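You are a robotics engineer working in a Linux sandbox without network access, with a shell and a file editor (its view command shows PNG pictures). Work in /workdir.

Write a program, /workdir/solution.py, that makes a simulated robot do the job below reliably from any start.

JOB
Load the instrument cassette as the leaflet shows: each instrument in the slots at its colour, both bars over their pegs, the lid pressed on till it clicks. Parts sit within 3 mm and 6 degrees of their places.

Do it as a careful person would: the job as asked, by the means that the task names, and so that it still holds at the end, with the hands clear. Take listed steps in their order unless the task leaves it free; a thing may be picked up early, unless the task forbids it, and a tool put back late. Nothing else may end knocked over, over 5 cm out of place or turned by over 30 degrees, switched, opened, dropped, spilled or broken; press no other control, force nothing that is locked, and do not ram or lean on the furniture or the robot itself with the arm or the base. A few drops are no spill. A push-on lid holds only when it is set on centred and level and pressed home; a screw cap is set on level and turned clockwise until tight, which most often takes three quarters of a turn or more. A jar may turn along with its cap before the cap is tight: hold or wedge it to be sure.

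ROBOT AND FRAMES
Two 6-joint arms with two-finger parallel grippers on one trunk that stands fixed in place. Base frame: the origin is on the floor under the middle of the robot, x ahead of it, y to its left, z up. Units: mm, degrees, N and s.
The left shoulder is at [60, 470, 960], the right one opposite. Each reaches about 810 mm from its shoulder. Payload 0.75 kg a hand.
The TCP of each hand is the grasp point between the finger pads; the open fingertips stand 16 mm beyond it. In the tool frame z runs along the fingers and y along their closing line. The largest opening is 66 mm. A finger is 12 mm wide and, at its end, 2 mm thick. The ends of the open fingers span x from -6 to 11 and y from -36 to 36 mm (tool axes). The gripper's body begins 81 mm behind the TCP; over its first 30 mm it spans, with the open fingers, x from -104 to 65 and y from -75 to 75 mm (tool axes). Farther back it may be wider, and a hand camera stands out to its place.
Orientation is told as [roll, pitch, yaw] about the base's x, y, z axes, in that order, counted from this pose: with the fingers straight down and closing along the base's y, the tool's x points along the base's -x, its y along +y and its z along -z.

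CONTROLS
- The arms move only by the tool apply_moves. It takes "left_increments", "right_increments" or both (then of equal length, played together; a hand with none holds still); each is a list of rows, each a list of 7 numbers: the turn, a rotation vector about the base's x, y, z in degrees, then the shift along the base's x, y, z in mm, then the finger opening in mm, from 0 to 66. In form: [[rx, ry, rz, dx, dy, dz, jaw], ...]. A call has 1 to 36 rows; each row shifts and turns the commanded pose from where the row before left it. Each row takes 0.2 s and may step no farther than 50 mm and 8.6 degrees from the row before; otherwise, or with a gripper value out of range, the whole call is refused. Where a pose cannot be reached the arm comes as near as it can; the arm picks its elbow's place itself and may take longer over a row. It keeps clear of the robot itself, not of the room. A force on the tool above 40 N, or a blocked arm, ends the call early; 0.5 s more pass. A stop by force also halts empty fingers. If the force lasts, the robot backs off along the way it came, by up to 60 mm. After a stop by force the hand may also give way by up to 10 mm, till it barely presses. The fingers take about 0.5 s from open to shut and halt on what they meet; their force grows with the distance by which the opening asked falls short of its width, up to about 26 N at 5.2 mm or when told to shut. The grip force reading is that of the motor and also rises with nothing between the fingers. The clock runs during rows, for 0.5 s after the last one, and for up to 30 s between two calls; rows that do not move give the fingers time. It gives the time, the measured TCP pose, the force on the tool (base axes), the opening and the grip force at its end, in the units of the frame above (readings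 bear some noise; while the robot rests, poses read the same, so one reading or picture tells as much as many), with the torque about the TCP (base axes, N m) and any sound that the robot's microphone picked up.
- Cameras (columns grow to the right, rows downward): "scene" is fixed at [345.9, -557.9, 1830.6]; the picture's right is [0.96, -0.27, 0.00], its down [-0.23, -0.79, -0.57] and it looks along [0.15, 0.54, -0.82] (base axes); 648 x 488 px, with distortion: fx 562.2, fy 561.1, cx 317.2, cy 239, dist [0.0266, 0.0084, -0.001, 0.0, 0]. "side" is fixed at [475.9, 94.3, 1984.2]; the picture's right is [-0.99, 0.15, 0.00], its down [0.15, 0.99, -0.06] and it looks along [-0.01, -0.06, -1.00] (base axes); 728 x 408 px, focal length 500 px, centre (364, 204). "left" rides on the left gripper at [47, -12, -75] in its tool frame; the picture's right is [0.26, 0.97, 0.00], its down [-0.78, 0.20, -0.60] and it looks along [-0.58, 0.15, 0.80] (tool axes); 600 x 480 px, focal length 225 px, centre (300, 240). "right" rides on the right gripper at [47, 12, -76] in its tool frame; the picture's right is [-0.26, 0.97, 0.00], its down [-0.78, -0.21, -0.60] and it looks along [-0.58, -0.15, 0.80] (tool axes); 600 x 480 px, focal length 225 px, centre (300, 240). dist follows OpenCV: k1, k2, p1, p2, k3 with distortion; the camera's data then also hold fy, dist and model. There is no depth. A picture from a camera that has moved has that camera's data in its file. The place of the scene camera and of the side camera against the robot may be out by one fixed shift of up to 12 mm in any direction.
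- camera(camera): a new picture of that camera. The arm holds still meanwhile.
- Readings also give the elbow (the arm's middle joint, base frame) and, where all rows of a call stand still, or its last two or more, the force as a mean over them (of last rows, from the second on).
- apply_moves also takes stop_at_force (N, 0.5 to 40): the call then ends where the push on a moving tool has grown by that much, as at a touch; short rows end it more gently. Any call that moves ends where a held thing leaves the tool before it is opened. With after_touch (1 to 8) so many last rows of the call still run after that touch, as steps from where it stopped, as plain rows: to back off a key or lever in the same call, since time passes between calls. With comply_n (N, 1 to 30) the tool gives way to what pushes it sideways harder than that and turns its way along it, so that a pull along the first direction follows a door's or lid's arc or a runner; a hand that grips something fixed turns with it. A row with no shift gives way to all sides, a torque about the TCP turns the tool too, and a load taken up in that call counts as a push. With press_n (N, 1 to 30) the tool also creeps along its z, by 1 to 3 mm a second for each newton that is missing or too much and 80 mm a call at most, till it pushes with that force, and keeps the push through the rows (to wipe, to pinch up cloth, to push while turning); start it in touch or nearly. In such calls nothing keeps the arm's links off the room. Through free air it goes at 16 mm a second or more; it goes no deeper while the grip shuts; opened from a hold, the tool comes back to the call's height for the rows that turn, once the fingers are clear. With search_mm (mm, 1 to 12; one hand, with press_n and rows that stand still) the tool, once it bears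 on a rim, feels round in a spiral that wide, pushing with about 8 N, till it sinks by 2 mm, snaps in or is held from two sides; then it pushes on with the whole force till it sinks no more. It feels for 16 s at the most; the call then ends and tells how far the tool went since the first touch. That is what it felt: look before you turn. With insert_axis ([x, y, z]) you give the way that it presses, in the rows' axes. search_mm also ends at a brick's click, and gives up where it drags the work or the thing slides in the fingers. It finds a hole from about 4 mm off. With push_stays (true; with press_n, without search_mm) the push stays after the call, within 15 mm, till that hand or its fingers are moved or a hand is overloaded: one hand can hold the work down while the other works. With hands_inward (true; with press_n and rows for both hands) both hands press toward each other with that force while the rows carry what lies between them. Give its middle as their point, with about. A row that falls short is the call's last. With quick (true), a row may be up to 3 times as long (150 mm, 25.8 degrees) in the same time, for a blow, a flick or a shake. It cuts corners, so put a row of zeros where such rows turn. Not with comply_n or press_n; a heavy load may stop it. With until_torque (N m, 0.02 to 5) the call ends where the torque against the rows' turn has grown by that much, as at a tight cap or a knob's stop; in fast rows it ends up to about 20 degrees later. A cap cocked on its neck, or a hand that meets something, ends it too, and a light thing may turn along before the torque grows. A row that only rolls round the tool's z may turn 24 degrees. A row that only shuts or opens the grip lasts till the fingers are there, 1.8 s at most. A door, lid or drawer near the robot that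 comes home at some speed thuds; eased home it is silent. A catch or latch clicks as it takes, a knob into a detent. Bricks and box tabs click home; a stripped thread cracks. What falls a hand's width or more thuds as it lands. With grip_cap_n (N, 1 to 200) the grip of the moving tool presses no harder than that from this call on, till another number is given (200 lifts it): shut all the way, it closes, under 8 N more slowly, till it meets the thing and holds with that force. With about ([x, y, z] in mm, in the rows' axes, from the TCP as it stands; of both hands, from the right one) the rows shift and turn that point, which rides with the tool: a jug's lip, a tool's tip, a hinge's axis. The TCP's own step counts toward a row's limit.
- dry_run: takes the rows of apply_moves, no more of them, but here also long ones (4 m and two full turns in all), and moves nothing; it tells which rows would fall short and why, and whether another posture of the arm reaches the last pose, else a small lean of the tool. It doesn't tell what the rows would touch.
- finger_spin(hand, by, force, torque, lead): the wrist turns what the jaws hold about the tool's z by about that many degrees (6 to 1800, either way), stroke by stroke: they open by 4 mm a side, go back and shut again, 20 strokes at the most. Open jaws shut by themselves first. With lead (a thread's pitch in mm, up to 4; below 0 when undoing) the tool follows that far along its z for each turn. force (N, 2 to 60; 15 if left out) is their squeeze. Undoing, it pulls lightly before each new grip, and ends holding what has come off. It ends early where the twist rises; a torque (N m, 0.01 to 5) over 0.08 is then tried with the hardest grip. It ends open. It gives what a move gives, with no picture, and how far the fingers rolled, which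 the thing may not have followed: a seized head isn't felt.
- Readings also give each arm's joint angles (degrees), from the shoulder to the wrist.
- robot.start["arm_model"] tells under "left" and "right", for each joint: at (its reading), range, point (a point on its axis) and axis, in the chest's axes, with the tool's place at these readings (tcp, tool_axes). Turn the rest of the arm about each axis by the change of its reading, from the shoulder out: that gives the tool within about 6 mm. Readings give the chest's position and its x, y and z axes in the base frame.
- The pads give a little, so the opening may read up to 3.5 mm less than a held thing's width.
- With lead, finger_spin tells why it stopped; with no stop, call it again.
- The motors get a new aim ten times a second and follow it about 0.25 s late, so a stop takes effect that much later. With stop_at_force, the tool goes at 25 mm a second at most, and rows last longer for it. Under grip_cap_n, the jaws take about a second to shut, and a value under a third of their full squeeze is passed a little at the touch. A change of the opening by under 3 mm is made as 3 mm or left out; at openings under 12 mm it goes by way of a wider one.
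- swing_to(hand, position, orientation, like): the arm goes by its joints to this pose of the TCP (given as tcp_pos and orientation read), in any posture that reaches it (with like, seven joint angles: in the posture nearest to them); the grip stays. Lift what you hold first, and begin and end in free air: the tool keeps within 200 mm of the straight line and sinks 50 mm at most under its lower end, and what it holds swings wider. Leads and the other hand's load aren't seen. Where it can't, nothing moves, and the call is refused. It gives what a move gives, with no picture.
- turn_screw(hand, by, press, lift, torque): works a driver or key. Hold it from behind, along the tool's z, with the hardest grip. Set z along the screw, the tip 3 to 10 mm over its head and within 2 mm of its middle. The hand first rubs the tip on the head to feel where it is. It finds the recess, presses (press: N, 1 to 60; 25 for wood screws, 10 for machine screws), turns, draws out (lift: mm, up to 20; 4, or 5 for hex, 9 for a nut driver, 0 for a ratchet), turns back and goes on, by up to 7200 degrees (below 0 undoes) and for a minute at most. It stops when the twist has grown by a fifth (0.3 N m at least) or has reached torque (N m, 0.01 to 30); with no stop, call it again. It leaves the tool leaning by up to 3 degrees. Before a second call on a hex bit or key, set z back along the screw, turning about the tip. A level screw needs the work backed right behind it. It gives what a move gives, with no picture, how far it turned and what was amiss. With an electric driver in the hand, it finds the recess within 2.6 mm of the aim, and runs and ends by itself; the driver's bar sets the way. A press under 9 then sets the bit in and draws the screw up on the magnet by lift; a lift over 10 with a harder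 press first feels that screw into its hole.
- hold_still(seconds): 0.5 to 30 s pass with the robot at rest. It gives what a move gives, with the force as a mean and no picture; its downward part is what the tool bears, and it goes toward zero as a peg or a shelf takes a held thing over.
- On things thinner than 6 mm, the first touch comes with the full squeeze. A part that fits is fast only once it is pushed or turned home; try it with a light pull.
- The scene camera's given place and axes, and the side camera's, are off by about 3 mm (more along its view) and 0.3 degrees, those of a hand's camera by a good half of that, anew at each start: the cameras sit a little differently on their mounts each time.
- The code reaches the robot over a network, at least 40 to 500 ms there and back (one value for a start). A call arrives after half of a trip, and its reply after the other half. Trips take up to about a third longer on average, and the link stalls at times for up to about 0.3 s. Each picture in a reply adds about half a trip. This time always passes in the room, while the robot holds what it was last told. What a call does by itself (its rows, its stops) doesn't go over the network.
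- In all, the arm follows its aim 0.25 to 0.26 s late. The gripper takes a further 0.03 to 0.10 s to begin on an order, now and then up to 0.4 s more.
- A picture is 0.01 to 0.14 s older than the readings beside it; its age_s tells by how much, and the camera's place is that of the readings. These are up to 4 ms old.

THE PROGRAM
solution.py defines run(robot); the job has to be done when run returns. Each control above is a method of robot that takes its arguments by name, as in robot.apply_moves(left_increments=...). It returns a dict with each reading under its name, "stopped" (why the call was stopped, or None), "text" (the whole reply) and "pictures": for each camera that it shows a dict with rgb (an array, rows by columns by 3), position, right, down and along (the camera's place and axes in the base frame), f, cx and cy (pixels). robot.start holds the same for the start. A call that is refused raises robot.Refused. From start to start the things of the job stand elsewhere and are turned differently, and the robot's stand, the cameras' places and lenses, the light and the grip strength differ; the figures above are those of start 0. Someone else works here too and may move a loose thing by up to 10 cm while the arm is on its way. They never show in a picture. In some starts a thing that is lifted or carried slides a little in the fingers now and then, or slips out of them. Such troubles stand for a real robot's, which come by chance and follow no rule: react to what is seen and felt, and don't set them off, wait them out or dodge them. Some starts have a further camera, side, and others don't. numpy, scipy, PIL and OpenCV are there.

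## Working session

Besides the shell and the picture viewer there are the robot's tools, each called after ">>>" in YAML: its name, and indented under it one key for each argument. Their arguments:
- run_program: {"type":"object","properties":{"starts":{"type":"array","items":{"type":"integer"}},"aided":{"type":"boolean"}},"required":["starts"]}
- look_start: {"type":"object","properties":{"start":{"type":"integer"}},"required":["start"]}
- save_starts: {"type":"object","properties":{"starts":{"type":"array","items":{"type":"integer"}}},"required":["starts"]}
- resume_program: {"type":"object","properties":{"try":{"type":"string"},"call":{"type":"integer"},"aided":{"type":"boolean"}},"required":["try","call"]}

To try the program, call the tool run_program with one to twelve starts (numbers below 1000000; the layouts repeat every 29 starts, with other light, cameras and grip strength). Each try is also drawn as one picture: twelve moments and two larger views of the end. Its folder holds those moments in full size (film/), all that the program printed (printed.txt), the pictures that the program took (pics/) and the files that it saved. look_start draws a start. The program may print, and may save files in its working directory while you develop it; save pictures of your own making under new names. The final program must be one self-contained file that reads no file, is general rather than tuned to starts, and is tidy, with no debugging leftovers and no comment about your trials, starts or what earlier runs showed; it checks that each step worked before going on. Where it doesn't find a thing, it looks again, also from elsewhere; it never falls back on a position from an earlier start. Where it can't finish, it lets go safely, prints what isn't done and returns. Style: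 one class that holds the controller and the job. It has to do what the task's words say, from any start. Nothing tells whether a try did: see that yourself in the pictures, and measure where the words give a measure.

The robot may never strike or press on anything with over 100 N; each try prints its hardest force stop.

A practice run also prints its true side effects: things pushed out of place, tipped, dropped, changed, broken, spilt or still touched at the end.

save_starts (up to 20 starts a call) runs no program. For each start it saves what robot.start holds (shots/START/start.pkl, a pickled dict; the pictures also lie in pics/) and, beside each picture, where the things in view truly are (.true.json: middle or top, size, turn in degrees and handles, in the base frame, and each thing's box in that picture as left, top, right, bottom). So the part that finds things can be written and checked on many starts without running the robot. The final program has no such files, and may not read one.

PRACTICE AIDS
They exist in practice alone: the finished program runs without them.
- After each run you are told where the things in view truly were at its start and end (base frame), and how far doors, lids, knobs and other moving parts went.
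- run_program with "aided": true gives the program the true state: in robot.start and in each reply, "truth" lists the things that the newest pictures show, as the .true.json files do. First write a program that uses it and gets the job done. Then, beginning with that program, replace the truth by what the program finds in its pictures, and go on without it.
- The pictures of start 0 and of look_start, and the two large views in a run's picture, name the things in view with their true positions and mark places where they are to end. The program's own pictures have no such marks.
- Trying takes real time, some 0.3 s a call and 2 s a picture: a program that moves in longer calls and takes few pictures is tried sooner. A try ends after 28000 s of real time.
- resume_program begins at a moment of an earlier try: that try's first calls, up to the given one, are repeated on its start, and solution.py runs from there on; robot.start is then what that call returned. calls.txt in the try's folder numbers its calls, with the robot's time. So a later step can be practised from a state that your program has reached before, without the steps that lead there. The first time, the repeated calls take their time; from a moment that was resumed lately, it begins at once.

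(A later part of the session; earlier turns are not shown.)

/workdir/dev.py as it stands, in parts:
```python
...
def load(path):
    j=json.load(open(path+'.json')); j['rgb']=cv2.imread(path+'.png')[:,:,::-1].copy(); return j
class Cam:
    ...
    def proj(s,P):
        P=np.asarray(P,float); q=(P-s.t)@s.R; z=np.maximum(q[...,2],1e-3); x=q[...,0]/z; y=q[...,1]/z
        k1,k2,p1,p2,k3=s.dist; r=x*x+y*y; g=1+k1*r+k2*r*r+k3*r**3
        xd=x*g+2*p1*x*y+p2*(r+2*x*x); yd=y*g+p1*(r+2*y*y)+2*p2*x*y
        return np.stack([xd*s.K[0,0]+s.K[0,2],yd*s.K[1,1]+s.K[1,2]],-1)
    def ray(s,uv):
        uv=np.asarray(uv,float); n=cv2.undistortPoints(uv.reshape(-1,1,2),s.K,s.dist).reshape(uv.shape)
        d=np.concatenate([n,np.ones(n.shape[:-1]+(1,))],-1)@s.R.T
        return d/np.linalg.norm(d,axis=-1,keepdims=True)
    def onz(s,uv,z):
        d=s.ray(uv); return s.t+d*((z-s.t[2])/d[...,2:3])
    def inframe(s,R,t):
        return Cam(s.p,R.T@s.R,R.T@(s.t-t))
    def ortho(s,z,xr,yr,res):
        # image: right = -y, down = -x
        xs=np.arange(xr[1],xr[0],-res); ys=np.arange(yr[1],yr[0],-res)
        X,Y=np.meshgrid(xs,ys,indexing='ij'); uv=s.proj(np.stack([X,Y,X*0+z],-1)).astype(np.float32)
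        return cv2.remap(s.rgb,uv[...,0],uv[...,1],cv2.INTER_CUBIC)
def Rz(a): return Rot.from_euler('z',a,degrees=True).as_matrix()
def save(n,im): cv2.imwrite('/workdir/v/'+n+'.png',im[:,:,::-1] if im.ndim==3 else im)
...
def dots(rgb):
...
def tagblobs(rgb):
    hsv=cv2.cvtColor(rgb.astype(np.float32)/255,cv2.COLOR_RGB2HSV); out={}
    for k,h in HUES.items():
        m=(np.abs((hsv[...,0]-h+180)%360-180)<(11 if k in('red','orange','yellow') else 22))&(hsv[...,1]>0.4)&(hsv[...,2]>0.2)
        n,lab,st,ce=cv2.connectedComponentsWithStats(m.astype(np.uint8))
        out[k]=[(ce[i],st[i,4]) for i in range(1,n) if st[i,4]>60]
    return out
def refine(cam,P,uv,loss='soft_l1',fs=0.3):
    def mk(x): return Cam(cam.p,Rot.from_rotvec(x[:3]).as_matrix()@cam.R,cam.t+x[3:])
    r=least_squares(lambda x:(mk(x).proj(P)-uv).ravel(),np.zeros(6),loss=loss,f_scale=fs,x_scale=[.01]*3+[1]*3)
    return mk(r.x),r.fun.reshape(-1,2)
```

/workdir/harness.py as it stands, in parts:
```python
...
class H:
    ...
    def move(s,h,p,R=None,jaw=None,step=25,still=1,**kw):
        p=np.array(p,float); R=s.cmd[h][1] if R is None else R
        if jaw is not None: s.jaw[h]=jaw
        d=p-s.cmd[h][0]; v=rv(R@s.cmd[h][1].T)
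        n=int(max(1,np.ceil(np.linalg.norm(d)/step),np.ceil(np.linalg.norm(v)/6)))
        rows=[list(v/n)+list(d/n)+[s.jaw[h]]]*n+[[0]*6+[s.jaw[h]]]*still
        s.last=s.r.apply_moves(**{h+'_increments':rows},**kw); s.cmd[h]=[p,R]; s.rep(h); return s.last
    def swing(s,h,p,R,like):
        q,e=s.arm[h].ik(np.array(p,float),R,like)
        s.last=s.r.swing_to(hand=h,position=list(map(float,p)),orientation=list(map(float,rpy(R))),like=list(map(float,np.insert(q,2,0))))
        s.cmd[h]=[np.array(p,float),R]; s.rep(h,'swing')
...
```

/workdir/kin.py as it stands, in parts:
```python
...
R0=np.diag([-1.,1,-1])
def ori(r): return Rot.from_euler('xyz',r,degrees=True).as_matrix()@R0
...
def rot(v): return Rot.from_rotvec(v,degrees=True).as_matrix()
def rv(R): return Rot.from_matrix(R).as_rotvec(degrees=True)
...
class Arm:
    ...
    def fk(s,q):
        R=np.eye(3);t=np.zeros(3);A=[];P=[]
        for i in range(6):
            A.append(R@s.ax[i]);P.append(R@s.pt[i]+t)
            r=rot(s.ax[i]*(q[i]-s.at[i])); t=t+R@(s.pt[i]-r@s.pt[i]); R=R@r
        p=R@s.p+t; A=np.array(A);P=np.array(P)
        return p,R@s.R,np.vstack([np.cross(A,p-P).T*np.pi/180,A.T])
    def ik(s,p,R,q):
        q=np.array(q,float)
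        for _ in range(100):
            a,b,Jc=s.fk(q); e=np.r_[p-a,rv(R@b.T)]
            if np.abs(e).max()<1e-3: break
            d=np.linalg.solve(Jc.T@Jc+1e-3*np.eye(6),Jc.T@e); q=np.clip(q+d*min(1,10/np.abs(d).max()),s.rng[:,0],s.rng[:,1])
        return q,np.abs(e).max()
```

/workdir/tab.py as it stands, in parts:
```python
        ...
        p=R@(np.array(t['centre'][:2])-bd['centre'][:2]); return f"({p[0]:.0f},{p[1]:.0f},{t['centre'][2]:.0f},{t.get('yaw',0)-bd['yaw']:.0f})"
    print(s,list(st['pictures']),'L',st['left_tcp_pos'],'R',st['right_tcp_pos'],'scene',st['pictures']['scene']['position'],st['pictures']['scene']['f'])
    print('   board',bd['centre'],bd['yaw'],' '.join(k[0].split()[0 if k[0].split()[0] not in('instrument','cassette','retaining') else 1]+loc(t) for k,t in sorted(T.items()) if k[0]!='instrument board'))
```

View /workdir/v/a.png

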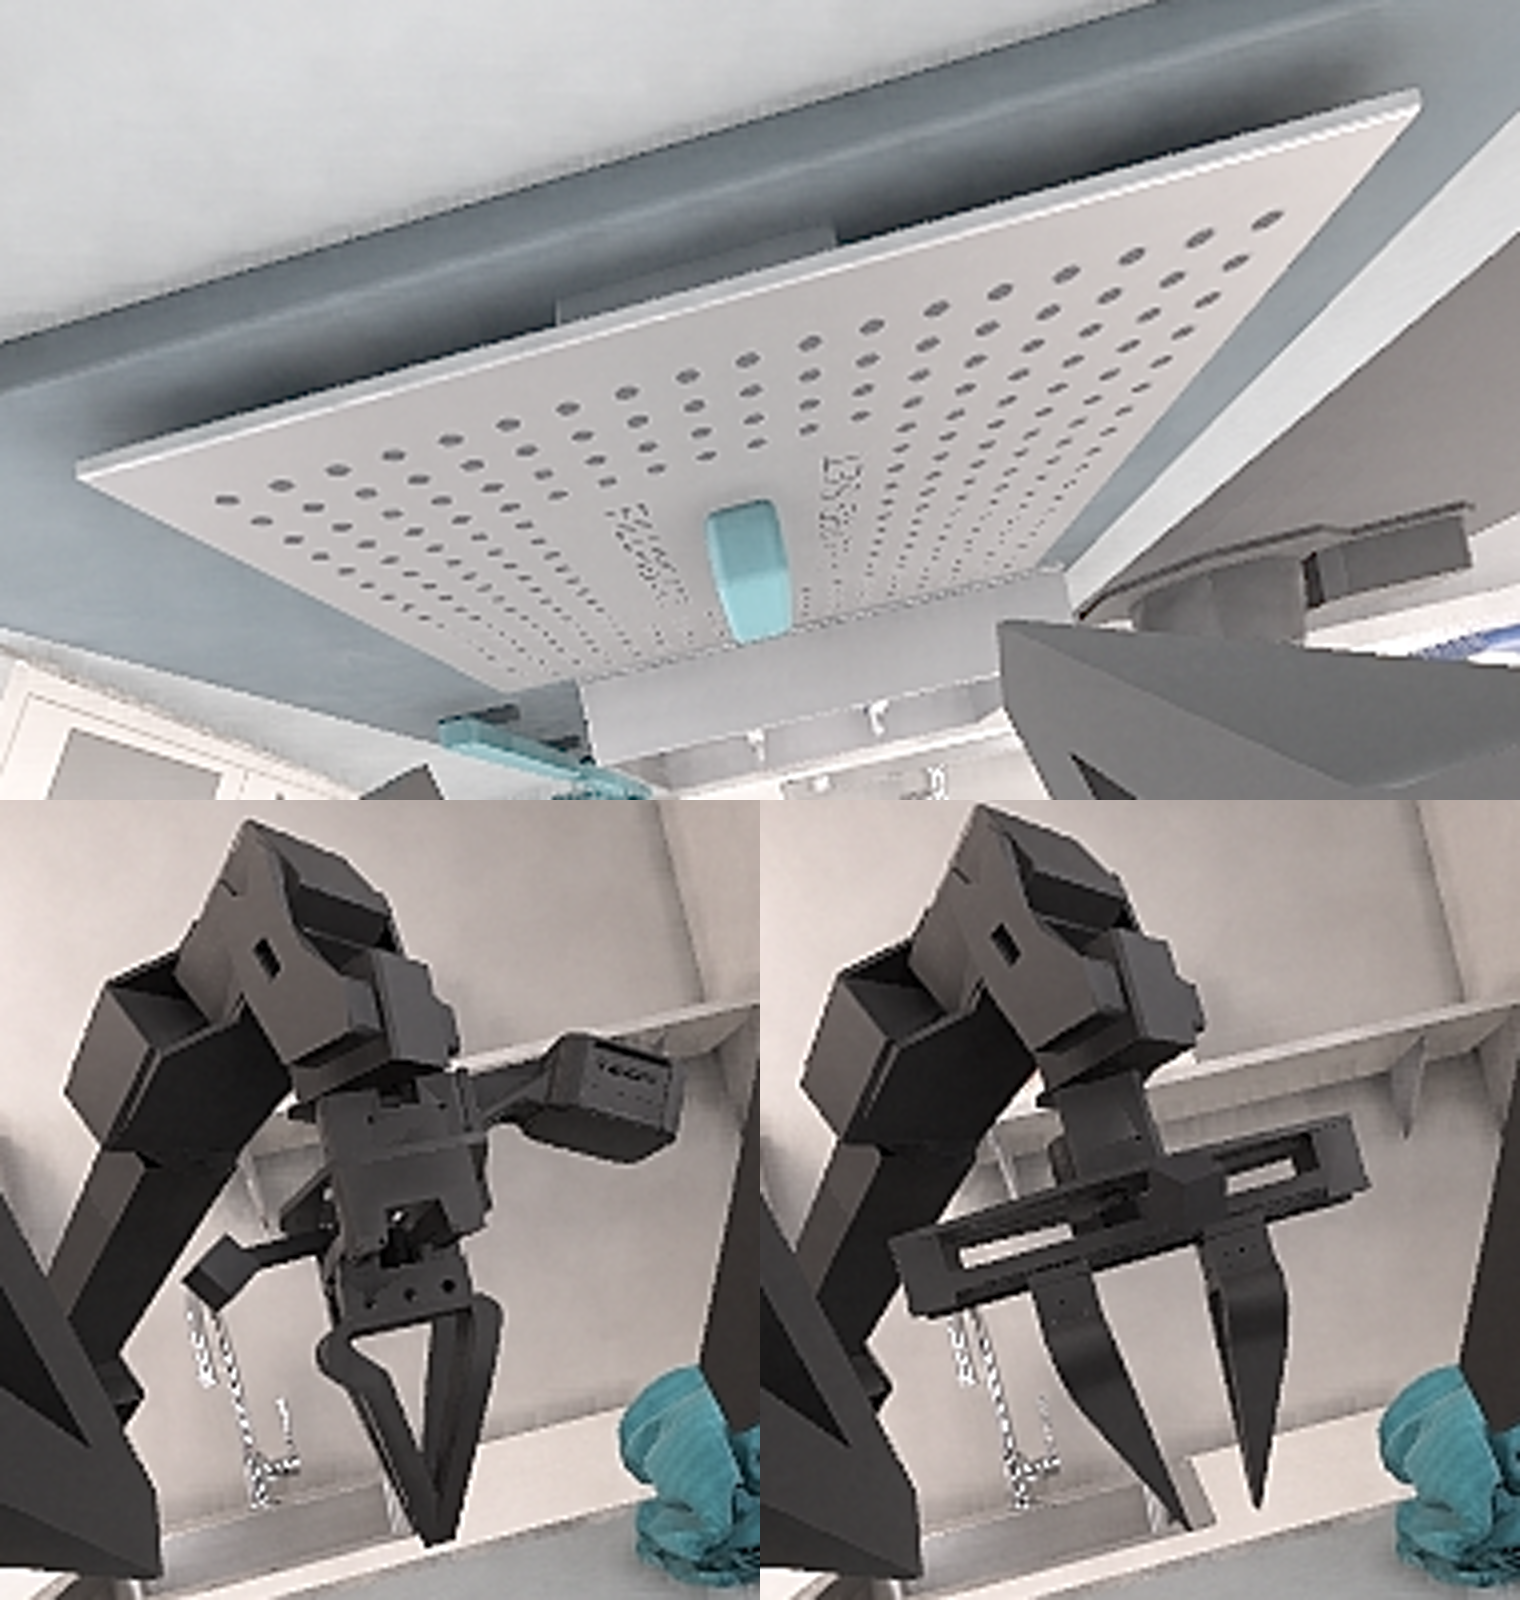

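```bash
cd /workdir; cat >> dev.py <<'E'
from scipy.spatial import cKDTree
ORDER=['orange','purple','yellow','green','red','blue']
PITCH=9.5
G=np.array([[(i-8.5)*PITCH-0.75,(j-8.5)*PITCH+1.25,0] for i in range(18) for j in range(18)])
def locate(c0):
    tb=tagblobs(c0.rgb); d=[]
    for i,k in enumerate(ORDER):
        p=np.array([0,(i-2.5)*25,0])
        if not tb[k]: continue
        b=min(tb[k],key=lambda b:np.linalg.norm(b[0]-c0.proj(p)))
        e=c0.onz(b[0],0)-p
        if np.linalg.norm(e)<25: d.append((p,e))
    D=dots(c0.rgb); D=D[c0.ray(D[:,:2])[:,2]<-0.1]; best=None; T=cKDTree(G)
    for p,e in d or [(np.array([40,40,0]),np.zeros(3))]:
      for yaw in(-3,0,3):
        c=c0.inframe(np.eye(3),e); c=Cam(c.p,Rz(yaw)@c.R,p+Rz(yaw)@(c.t-p))
        for rad in [25,35,50,70,100,150,200]:
            Q=c.onz(D[:,:2],0); dd,j=T.query(Q); s=(dd<(3.5 if rad<60 else 1.2))&(np.linalg.norm(Q-p,axis=1)<rad)
            if s.sum()>5: c,r=refine(c,G[j[s]],D[s,:2],fs=.5)
        if s.sum()>5 and(best is None or s.sum()>best[0]): best=(s.sum(),c,np.median(np.abs(r)))
    return best
E
cat > m2.py <<'E'
from dev import *
L=pickle.load(open('runs/005_start2/log.pkl','rb')); out={}
for i,e in enumerate(L):
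    if e['cam']=='scene' or i in(10,19,25,22,23,24): continue
    c0=Cam(e['pic']).inframe(Rz(-3),np.array([422,43,910.]))
    b=locate(c0)
    if b is None: print(i,'none'); continue
    n,c,r=b; out[i]=c
    print(i,e['cam'],n,round(r,2),np.round(c.t,1),np.round(c.t-c0.t,1),np.round(Rot.from_matrix(c.R@c0.R.T).as_rotvec(degrees=True),2))
pickle.dump(out,open('m2.pkl','wb'))
E
python3 m2.py
```

```text
0 left 72 0.04 [ -1.5  69.8 264.7] [-2.9 -3.7 -2.1] [ 1.52 -1.61 -2.41]
1 left 171 0.05 [  1.5   8.8 205.3] [-3.9 -4.5 -1.6] [ 1.44 -1.63 -2.56]
2 left 156 0.08 [  1.7   7.6 158.6] [-3.9 -5.2 -1.7] [ 1.46 -1.65 -2.84]
4 left 153 0.08 [  2.    5.2 153.2] [-3.9 -5.3 -1.9] [ 1.44 -1.61 -2.86]
5 left 148 0.09 [  1.6 -23.6 147.3] [-4.4 -5.5 -1.8] [ 1.39 -1.91 -2.79]
6 left 137 0.09 [ 13.6  56.1 142.1] [-3.3 -4.6 -2.3] [ 1.28 -1.59 -2.96]
7 left 160 0.07 [ -4.9 130.5 149.9] [-2.2 -5.4 -2.4] [ 1.58 -1.4  -3.27]
8 left 66 0.06 [  2.9 204.8 209.7] [-1.6  5.1 -2.7] [ 1.84 -1.42 -2.94]
9 left 79 0.07 [ -0.6 196.7 151.4] [-1.8 -5.2 -2.9] [ 1.76 -1.35 -3.31]
11 left 95 0.06 [ 85.2 142.7 182.1] [-2.4 -6.5 -2.2] [ 2.08 -1.34 -2.9 ]
12 left 144 0.05 [  8.6  51.8 257.7] [-2.1 -1.6 -7.2] [ 1.24 -2.23 -1.92]
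13 left 137 0.07 [ 39.6   5.6 152. ] [-3.8 -2.8 -7.2] [ 1.32 -2.41 -2.27]
15 left 137 0.09 [-19.3   0.6 138.6] [-4.4 -2.1 -6.9] [ 1.15 -2.46 -2.52]
16 left 141 0.1 [-23.4 -14.4 147.1] [-2.7 -0.9 -7.3] [ 0.84 -2.21 -2.4 ]
17 left 69 0.1 [100.5  15.1 152.5] [-12.5  -4.3  -6.8] [ 1.99 -2.19 -2.15]
20 right 44 0.06 [  -2.2 -230.3  216.9] [ 1.5 -7.  -1. ] [ 2.13 -0.07  0.59]
```

```bash
cd /workdir; cat > m3.py <<'E'
from dev import *
C=pickle.load(open('m2.pkl','rb')); C.pop(8);C.pop(17)
for n in ['003','006','009','011','026']:
    c0=Cam(load(f'runs/004_start2/pics/{n}_left')).inframe(Rz(-3),np.array([422,43,910.])); C[n]=locate(c0)[1]
pickle.dump(C,open('m3.pkl','wb'))
E
python3 m3.py; cat >> dev.py <<'E'
def crop(c,P,segs=(),half=14,size=250,label=''):
    P=np.array(P,float); uv=c.proj(P); d=np.linalg.norm((P-c.t)@c.R[:,2]); k=size/(2*half*c.K[0,0]/d)
    M=np.array([[k,0,size/2-k*uv[0]],[0,k,size/2-k*uv[1]]]); im=cv2.warpAffine(c.rgb,M,(size,size),flags=cv2.INTER_CUBIC)
    for s in segs:
        q=(c.proj(np.array(s,float))-uv)*k+size/2
        if np.abs(q).max()<1e4: cv2.polylines(im,[np.round(q*16).astype(np.int32)],False,(255,0,0),1,cv2.LINE_AA,4)
    cv2.putText(im,str(label),(3,14),0,.5,(255,255,0),1)
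    return im
def box(lo,hi):
    x0,y0,z0=lo;x1,y1,z1=hi
    r=lambda z:[(x0,y0,z),(x1,y0,z),(x1,y1,z),(x0,y1,z),(x0,y0,z)]
    return [r(z0),r(z1)]+[[(x,y,z0),(x,y,z1)] for x in(x0,x1) for y in(y0,y1)]
def circ(p,r): a=np.linspace(0,2*np.pi,25); return np.array(p)+r*np.c_[np.cos(a),np.sin(a),a*0]
E
python3 - <<'E'
from dev import *
C=pickle.load(open('m3.pkl','rb'))
rim=box((-93,-95,-2),(93,95,36))
rows=[[crop(C[k],(93,95,36),rim,label=k) for k in(1,6,7,9,'003','011')],[crop(C[k],(93,-95,36),rim,label=k) for k in(1,2,5,12,13,'003')]]
peg=lambda x,y:[circ((x,y,20),2),[(x,y,20),(x,y,34)],circ((x,y,34),.5)]+box((x-4,y-88*np.sign(y)*0-7,0),(x+4,y+7,20))
rows+=[[crop(C[k],(32,80,25),peg(32,80),label=k) for k in(2,6,7,'003','006','011')],[crop(C[k],(-32,80,25),peg(-32,80),label=k) for k in(7,15,'026','006','009','011')]]
save('a',np.vstack([np.hstack(r) for r in rows]))
E
```

```text
(no output)
```

View /workdir/v/a.png

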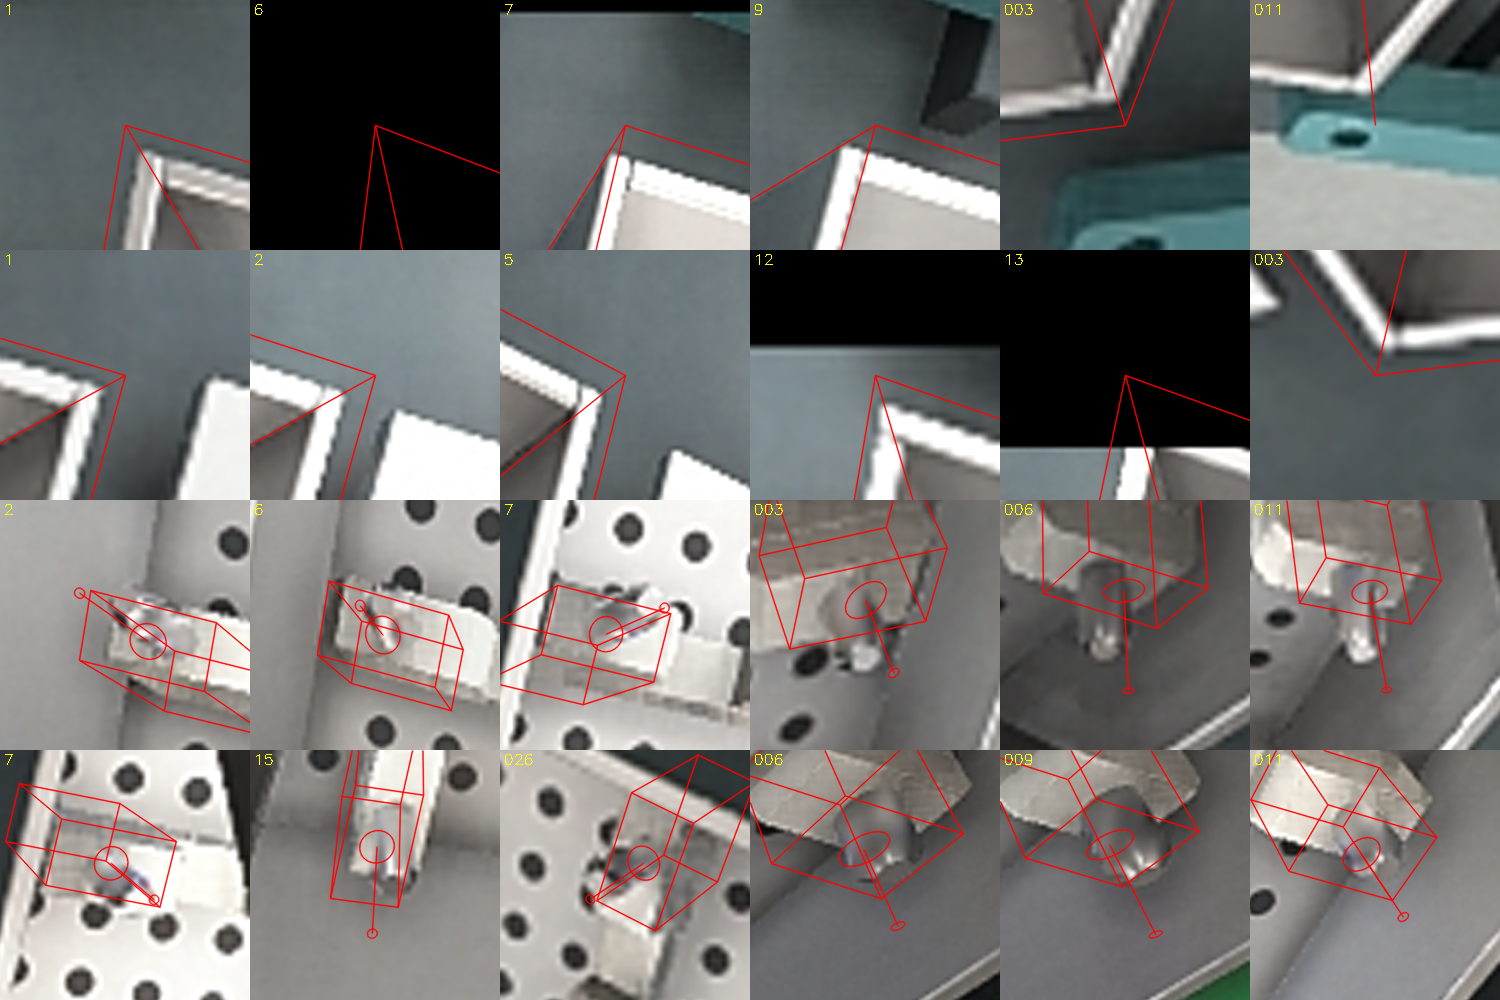

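```bash
cd /workdir; cat >> dev.py <<'E'
def tri(C,P,picks,half=14,size=250):
    P=np.array(P,float); A=np.zeros((3,3));b=np.zeros(3); rays=[]
    for k,xy in picks.items():
        c=C[k]; uv=c.proj(P); d=np.linalg.norm((P-c.t)@c.R[:,2]); s=size/(2*half*c.K[0,0]/d)
        r=c.ray(uv+(np.array(xy)-size/2)/s); M=np.eye(3)-np.outer(r,r); A+=M;b+=M@c.t; rays.append((M,c.t))
    X=np.linalg.solve(A,b); print(np.round(X,2),np.round([np.linalg.norm(M@(X-t)) for M,t in rays],2)); return X
E
python3 - <<'E'
from dev import *
C=pickle.load(open('m3.pkl','rb'))
tri(C,(93,95,36),{1:(141,150),7:(110,154),9:(91,144),'003':(117,100),'011':(117,93)})
tri(C,(93,-95,36),{1:(103,140),2:(93,142),5:(102,144),12:(134,152),'003':(133,101)})
tri(C,(32,80,25),{'003':(116,160),'006':(104,155),'011':(110,157),7:(146,92)})
L=pickle.load(open('runs/005_start2/log.pkl','rb'))
rim=box((-92.5,-94.5,-2),(92.5,94.5,33))
rows=[[crop(C[k],(-93,95,33),rim,label=k) for k in(7,6,0,'026',12,1)]]
rows+=[[crop(C[k],(-33,12.5,15),label=k,half=16) for k in('006','009','011','026',15,16)],[crop(C[k],(33,12.5,15),label=k,half=16) for k in('006','003','011','026',2,7)]]
rows+=[[crop(C[k],(33,-80,22),label=k) for k in('006','003',13,15,2,5)]]
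save('a',np.vstack([np.hstack(r) for r in rows]))
E
```

```text
[93.13 94.82 32.02] [0.11 0.17 0.17 0.21 0.33]
[ 92.71 -94.75  32.7 ] [0.26 0.22 0.07 0.13 0.19]
[35.06 79.44 27.16] [0.46 0.22 0.23 0.23]
```

View /workdir/v/a.png

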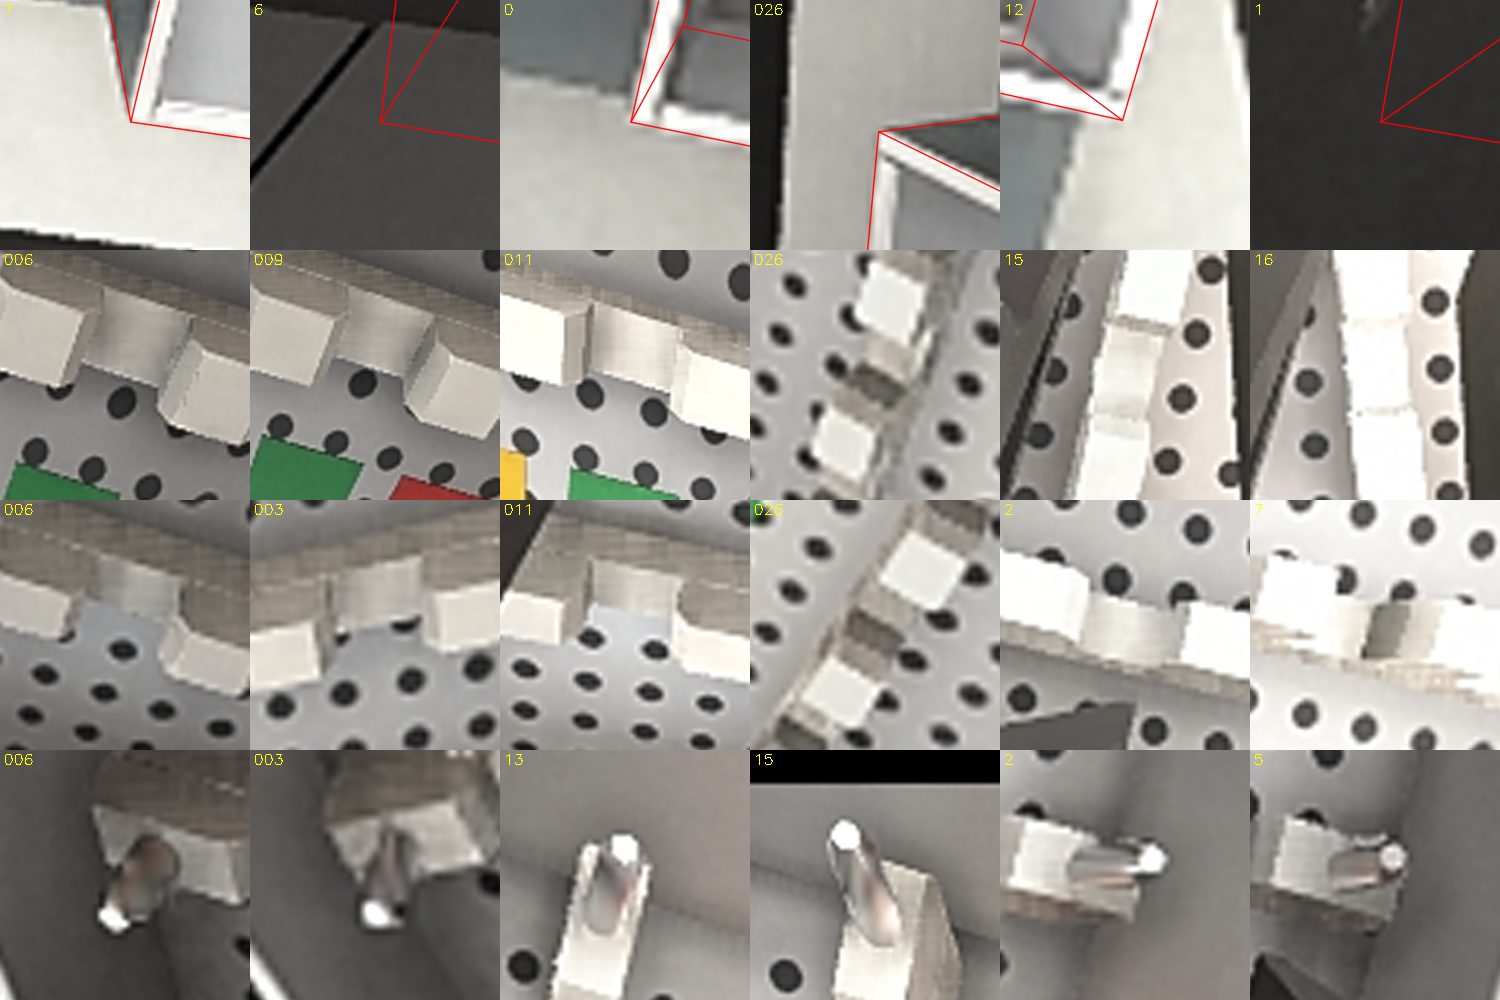

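```bash
cd /workdir; python3 - <<'E'
from dev import *
C=pickle.load(open('m3.pkl','rb'))
tri(C,(33,-80,22),{'006':(114,167),'003':(126,165),13:(124,98),15:(95,85),2:(152,108),5:(142,107)})
tri(C,(-33,12.5,15),{'006':(87,62),'009':(85,65),'011':(65,66)},16)
tri(C,(-33,12.5,15),{'006':(62,137),'009':(63,136),'011':(63,135)},16)
tri(C,(-33,12.5,15),{'006':(199,100),'009':(202,105)},16)
tri(C,(-33,12.5,15),{'006':(174,167),'009':(177,167)},16)
tri(C,(-33,12.5,15),{'006':(190,67),'009':(185,65),'011':(180,80)},16)
tri(C,(-33,12.5,15),{'006':(103,36),'009':(100,35),'011':(93,54)},16)
# orthophotos of things on the board
ims=[]
for k,z in((9,11.5),(7,11.5),(11,12.5)):
    im=C[k].ortho(z,(-100,170),(80,300),0.4).copy(); 
    for x in(-50,0,50,138,152): cv2.line(im,(0,int((170-x)/.4)),(550,int((170-x)/.4)),(255,255,0))
    for y in range(127,290,31): cv2.line(im,(int((300-y)/.4),0),(int((300-y)/.4),700),(255,255,0))
    ims.append(im)
save('a',np.hstack(ims))
E
```

```text
[ 34.07 -79.02  27.51] [0.07 0.09 0.03 0.09 0.11 0.11]
[-37.64   4.93  15.14] [0.23 0.2  0.24]
[-30.39   5.21  16.53] [0.13 0.07 0.09]
[-38.63  19.22  18.02] [0.23 0.23]
[-32.15  19.85  19.28] [0.09 0.09]
[-38.13  18.15   8.46] [0.14 0.26 0.14]
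[-37.82   6.69   7.15] [0.24 0.28 0.26]
```

View /workdir/v/a.png

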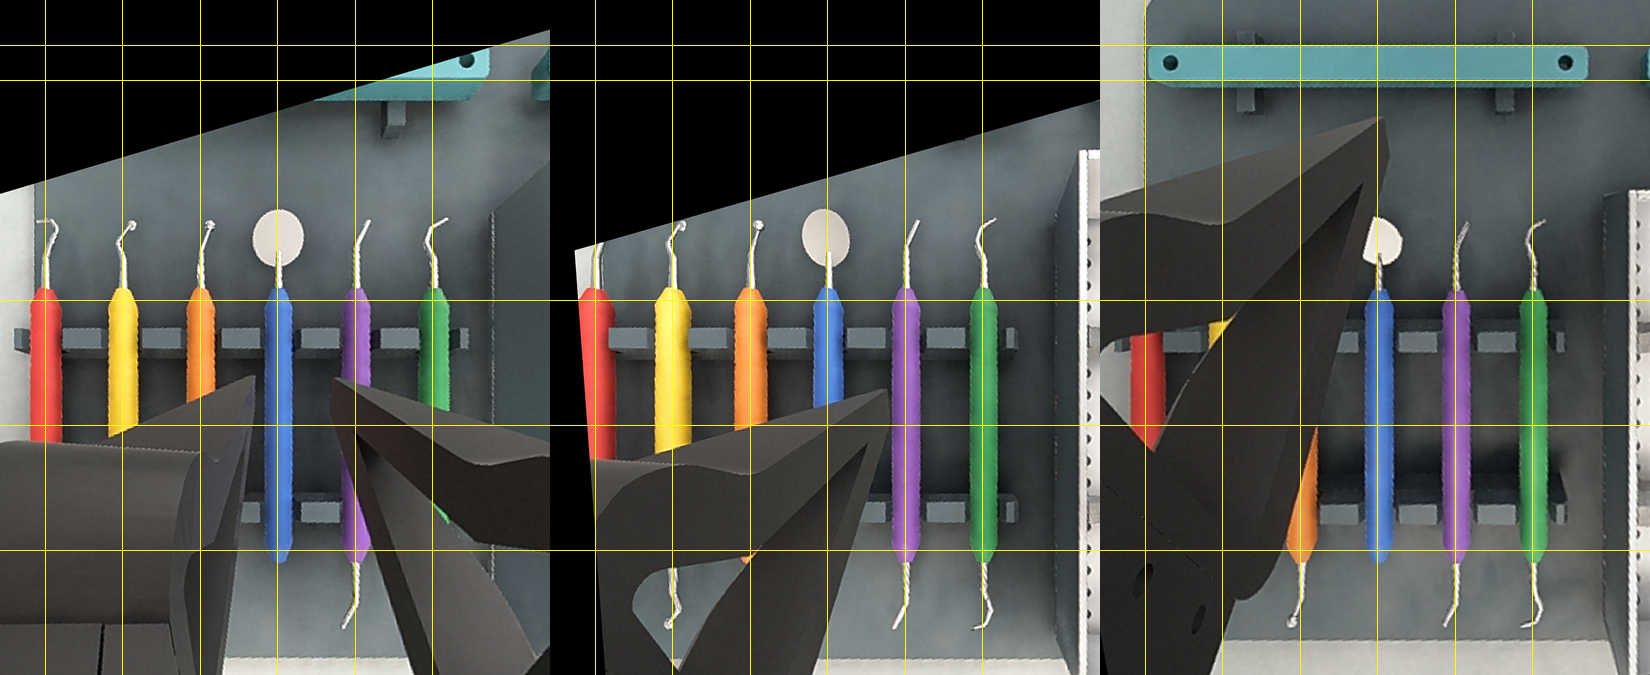

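```bash
cd /workdir && cat > body.py <<'E'
def run(robot):
    h=H(robot); c=np.array(h.T['instrument cassette']['centre'])
    h.move('right',[300,-300,1100],ori([0,0,0]))
    RB=lambda th,ph=0,yw=0: rot([0,0,yw])@rot([0,-ph,0])@rot([-th,0,0])@rot([0,0,90])@R0
    h.swing('left',c+[0,60,150],RB(35),[40,30,60,20,70,125])
    a=h.arm['left']; D=[]
    h.move('left',c+[0,0,90],RB(38))
    q0,_=a.ik(*h.cmd['left'],h.q('left')); q=q0.copy()
    def to(qq,n=1,still=0,tag=''):
        nonlocal q
        rows=[]
        for i in range(n):
            p,R,_=a.fk(q+(qq-q)*(i+1)/n); rows.append(list(rv(R@h.cmd['left'][1].T))+list(p-h.cmd['left'][0])+[66]); h.cmd['left']=[p,R]
        rows+=[[0]*6+[66]]*still
        h.last=robot.apply_moves(left_increments=rows); q=qq.copy()
        D.append((tag,q.copy(),{k:v for k,v in h.last.items() if k.startswith('left') or k in('time_s','stopped')}))
    sg=np.array([1,1,-1,1,1,1.])
    for d in [.15]*14+[-.15]*24+[.15]*16: to(q+d*sg,tag='slow')
    for d in [1,1,-1,-1,-1,2,-2,3,-3,.5,.5,.5,-.5,-.5,-.5]:
        to(q+d*sg,tag='step'); to(q,tag='wait')
    for d in [3,-3,3,-3]:
        to(q+d*sg,n=6,tag='ramp'); to(q,tag='wait')
    for d in [3,-3]:
        to(q+d*sg,n=20,tag='ramp20'); to(q,tag='wait')
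    pickle.dump((h.st['arm_model'],D),open('D.pkl','wb'))
E
cat kin.py harness.py body.py > solution.py
```

```text
(no output)
```

>>> run_program:
  starts: [2,0,11]
  aided: true

```text
start 2: the program ran to its end; ended at 96 s after 99 calls; force stops 0; side effects: none; picture: runs/006_start2/film.png
truly, at the start (base frame, mm): blue mirror middle [445.0, 231.0, 925.0], turned -93.0 degrees; red explorer middle [435.0, 324.0, 925.0], turned -93.0 degrees; green scaler middle [428.0, 169.0, 925.0], turned -93.0 degrees; yellow excavator middle [433.0, 293.0, 925.0], turned -93.0 degrees; purple plugger middle [429.0, 200.0, 925.0], turned -93.0 degrees; orange burnisher middle [432.0, 262.0, 925.0], turned -93.0 degrees; retaining bar middle [576.0, 229.0, 921.0], turned -93.0 degrees; retaining bar middle [566.0, 29.0, 921.0], turned -93.0 degrees; cassette lid middle [431.0, -179.0, 922.0], turned -93.0 degrees; instrument cassette middle [422.0, 43.0, 927.0], turned -93.0 degrees; instrument board middle [461.0, 29.0, 914.0], turned -93.0 degrees
truly, at the end (base frame, mm): blue mirror middle [445.0, 231.0, 925.0], turned -93.0 degrees; red explorer middle [435.0, 324.0, 925.0], turned -93.0 degrees; green scaler middle [428.0, 169.0, 925.0], turned -93.0 degrees; yellow excavator middle [433.0, 293.0, 925.0], turned -93.0 degrees; purple plugger middle [429.0, 200.0, 925.0], turned -93.0 degrees; orange burnisher middle [432.0, 262.0, 925.0], turned -93.0 degrees; retaining bar middle [576.0, 229.0, 921.0], turned -93.0 degrees; retaining bar middle [566.0, 29.0, 921.0], turned -93.0 degrees; cassette lid middle [431.0, -179.0, 922.0], turned -93.0 degrees; instrument cassette middle [422.0, 43.0, 927.0], turned -93.0 degrees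; instrument board middle [461.0, 29.0, 914.0], turned -93.0 degrees; leaflet middle [766.0, -20.0, 1033.0], turned -106.0 degrees
 right t 3.0 cmd [ 300. -300. 1100.] err [-1.  -1.5  4.7] [ 0.4  0.6 -0.3] q [ 34.8 -12.   94.6   0.6  97.6  35.1] F [2.6, 1.5, 1.3] w 66.1 
swing left t 4.7 cmd [ 422.  103. 1077.] err [-1.5  0.4 -7.4] [ 0.7  0.2 -0.7] q [ 35.   16.6  72.6  29.3  72.3 120. ] F [0.3, 1.3, 0.5] w 66.1 
 left t 6.3 cmd [ 422.   43. 1017.] err [ 1.2  3.  -6.4] [1.1 1.  0.4] q [ 39.8  24.2  73.2  32.2  61.5 120. ] F [-0.8, 0.3, 0.5] w 66.1

start 0: the program ran to its end; ended at 122 s after 99 calls; force stops 0; side effects: none; picture: runs/006_start0/film.png
truly, at the start (base frame, mm): blue mirror middle [486.0, 236.0, 925.0], turned -86.0 degrees; red explorer middle [465.0, 327.0, 925.0], turned -86.0 degrees; green scaler middle [475.0, 173.0, 925.0], turned -86.0 degrees; yellow excavator middle [467.0, 297.0, 925.0], turned -86.0 degrees; purple plugger middle [473.0, 204.0, 925.0], turned -86.0 degrees; orange burnisher middle [469.0, 266.0, 925.0], turned -86.0 degrees; retaining bar middle [616.0, 249.0, 921.0], turned -86.0 degrees; retaining bar middle [629.0, 49.0, 921.0], turned -86.0 degrees; cassette lid middle [471.0, -205.0, 920.0], turned -83.0 degrees; instrument cassette middle [484.0, 46.0, 927.0], turned -86.0 degrees; instrument board middle [524.0, 37.0, 914.0], turned -86.0 degrees
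truly, at the end (base frame, mm): blue mirror middle [486.0, 236.0, 925.0], turned -86.0 degrees; red explorer middle [465.0, 327.0, 925.0], turned -86.0 degrees; green scaler middle [475.0, 173.0, 925.0], turned -86.0 degrees; yellow excavator middle [467.0, 297.0, 925.0], turned -86.0 degrees; purple plugger middle [473.0, 204.0, 925.0], turned -86.0 degrees; orange burnisher middle [469.0, 266.0, 925.0], turned -86.0 degrees; retaining bar middle [616.0, 249.0, 921.0], turned -86.0 degrees; retaining bar middle [629.0, 49.0, 921.0], turned -86.0 degrees; cassette lid middle [471.0, -205.0, 920.0], turned -83.0 degrees; instrument cassette middle [484.0, 46.0, 927.0], turned -86.0 degrees; instrument board middle [524.0, 37.0, 914.0], turned -86.0 degrees; leaflet middle [837.0, 53.0, 1033.0], turned -75.0 degrees
 right t 2.5 cmd [ 300. -300. 1100.] err [-1.8 -1.8 -1. ] [-0.5  0.  -0.2] q [ 35.5 -12.3  95.9  -0.4  96.7  35.6] F [-1.6, -2.0, -0.9] w 66.0 
swing left t 4.5 cmd [ 484.  106. 1077.] err [ -2.2   1.6 -12.2] [ 1.5  1.1 -0.8] q [ 30.6  29.1  53.6  29.5  81.2 119.7] F [-5.0, 4.1, -1.2] w 66.0 
 left t 6.4 cmd [ 484.   46. 1017.] err [ 1.1  3.6 -8.2] [0.9 0.9 0.2] q [ 35.1  35.2  55.3  32.2  69.7 119.5] F [0.7, 0.0, 0.8] w 66.0

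start 11: the program ran to its end; ended at 106 s after 99 calls; force stops 0; side effects: none; picture: runs/006_start11/film.png
truly, at the start (base frame, mm): blue mirror middle [501.0, 320.0, 925.0], turned -83.0 degrees; red explorer middle [476.0, 411.0, 925.0], turned -83.0 degrees; green scaler middle [493.0, 257.0, 925.0], turned -83.0 degrees; yellow excavator middle [479.0, 380.0, 925.0], turned -83.0 degrees; purple plugger middle [490.0, 288.0, 925.0], turned -83.0 degrees; orange burnisher middle [483.0, 349.0, 925.0], turned -83.0 degrees; retaining bar middle [630.0, 339.0, 921.0], turned -83.0 degrees; retaining bar middle [653.0, 140.0, 921.0], turned -83.0 degrees; cassette lid middle [553.0, -86.0, 922.0], turned -83.0 degrees; instrument cassette middle [508.0, 131.0, 927.0], turned -83.0 degrees; instrument board middle [549.0, 124.0, 914.0], turned -83.0 degrees
truly, at the end (base frame, mm): blue mirror middle [501.0, 320.0, 925.0], turned -83.0 degrees; red explorer middle [476.0, 411.0, 925.0], turned -83.0 degrees; green scaler middle [493.0, 257.0, 925.0], turned -83.0 degrees; yellow excavator middle [479.0, 380.0, 925.0], turned -83.0 degrees; purple plugger middle [490.0, 288.0, 925.0], turned -83.0 degrees; orange burnisher middle [483.0, 349.0, 925.0], turned -83.0 degrees; retaining bar middle [630.0, 339.0, 921.0], turned -83.0 degrees; retaining bar middle [653.0, 140.0, 921.0], turned -83.0 degrees; cassette lid middle [553.0, -86.0, 922.0], turned -83.0 degrees; instrument cassette middle [508.0, 131.0, 927.0], turned -83.0 degrees; instrument board middle [549.0, 124.0, 914.0], turned -83.0 degrees; leaflet middle [819.0, 186.0, 1033.0], turned -83.0 degrees
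 right t 2.5 cmd [ 300. -300. 1100.] err [-1.5  0.2 -1.3] [-0.5  0.2  0. ] q [ 35.7 -11.9  95.6  -0.3  96.8  35.7] F [-1.1, -2.1, -1.7] w 66.0 
swing left t 4.5 cmd [ 508.  191. 1077.] err [ -0.3   5.1 -11.9] [1.1 1.1 0.1] q [ 19.8  24.8  60.7  32.2  83.7 109.7] F [-4.4, 1.5, -1.9] w 66.0 
 left t 6.2 cmd [ 508.  131. 1017.] err [ 0.1  4.8 -8.4] [0.9 0.8 0.1] q [ 25.4  29.4  65.2  35.4  71.8 108.5] F [-1.3, 0.6, 0.8] w 66.0
```

```bash
cd /workdir && cat > f1.py <<'E'
import pickle,numpy as np
from kin import *
from scipy.optimize import least_squares
try:
    import matplotlib; matplotlib.use('Agg'); import matplotlib.pyplot as plt
except Exception as e: plt=None; print(e)
import cv2
def plot(series,W=560,H=170,lim=None,title=''):
    im=np.full((H,W,3),255,np.uint8); lo=min(s.min() for s in series);hi=max(s.max() for s in series)
    if lim: lo,hi=lim
    Y=lambda v:(H-8-(v-lo)/(hi-lo+1e-9)*(H-16))
    for g in np.arange(np.ceil(lo*2)/2,hi,.5): cv2.line(im,(0,int(Y(g))),(W,int(Y(g))),(220,220,220) if abs(g)>.01 else (120,120,120))
    for s,c in zip(series,[(255,0,0),(0,0,255),(0,150,0)]):
        p=np.c_[np.linspace(5,W-5,len(s)),Y(s)].astype(np.int32); cv2.polylines(im,[p],False,c,1,cv2.LINE_AA)
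        for a in p: cv2.circle(im,tuple(map(int,a)),1,c,-1)
    cv2.putText(im,f'{title} [{lo:.2f},{hi:.2f}]',(5,12),0,.45,(0,0,0)); cv2.rectangle(im,(0,0),(W-1,H-1),0); return im
cols=[]
for s in(2,0,11):
    m,D=pickle.load(open(f'runs/006_start{s}/D.pkl','rb')); a=Arm({'arm_model':m},'left')
    Q=[];QC=[]
    for tag,qc,r in D:
        q=np.array(r['left_joint angles'])[J]; p=np.array(r['left_tcp_pos']); R=ori(r['left_orientation'])
        pp,RR,Jc=a.fk(q); e=np.r_[p-pp,rv(R@RR.T)]; w=np.r_[[1/.15]*3,[1/.06]*3]
        A=np.vstack([Jc*w[:,None],np.eye(6)/.05]); q=q+np.linalg.lstsq(A,np.r_[e*w,np.zeros(6)],rcond=None)[0]
        Q.append(q);QC.append(qc)
    Q=np.array(Q);QC=np.array(QC)
    cols.append(np.vstack([plot([(Q-QC)[:,j],(QC-QC[0])[:,j]*.2],title=f's{s} j{j} q-qc (blue), cmd*.2 (red)') for j in range(6)]))
    print(s,[ (d[0][0],d[2]['time_s']) for d in D[:3]])
cv2.imwrite('v/a.png',np.hstack(cols))
E
python3 f1.py
```

```text
No module named 'matplotlib'
2 [('s', 7.1), ('s', 7.9), ('s', 8.7)]
0 [('s', 7.4), ('s', 8.5), ('s', 9.6)]
11 [('s', 7.2), ('s', 8.1), ('s', 9.0)]
```

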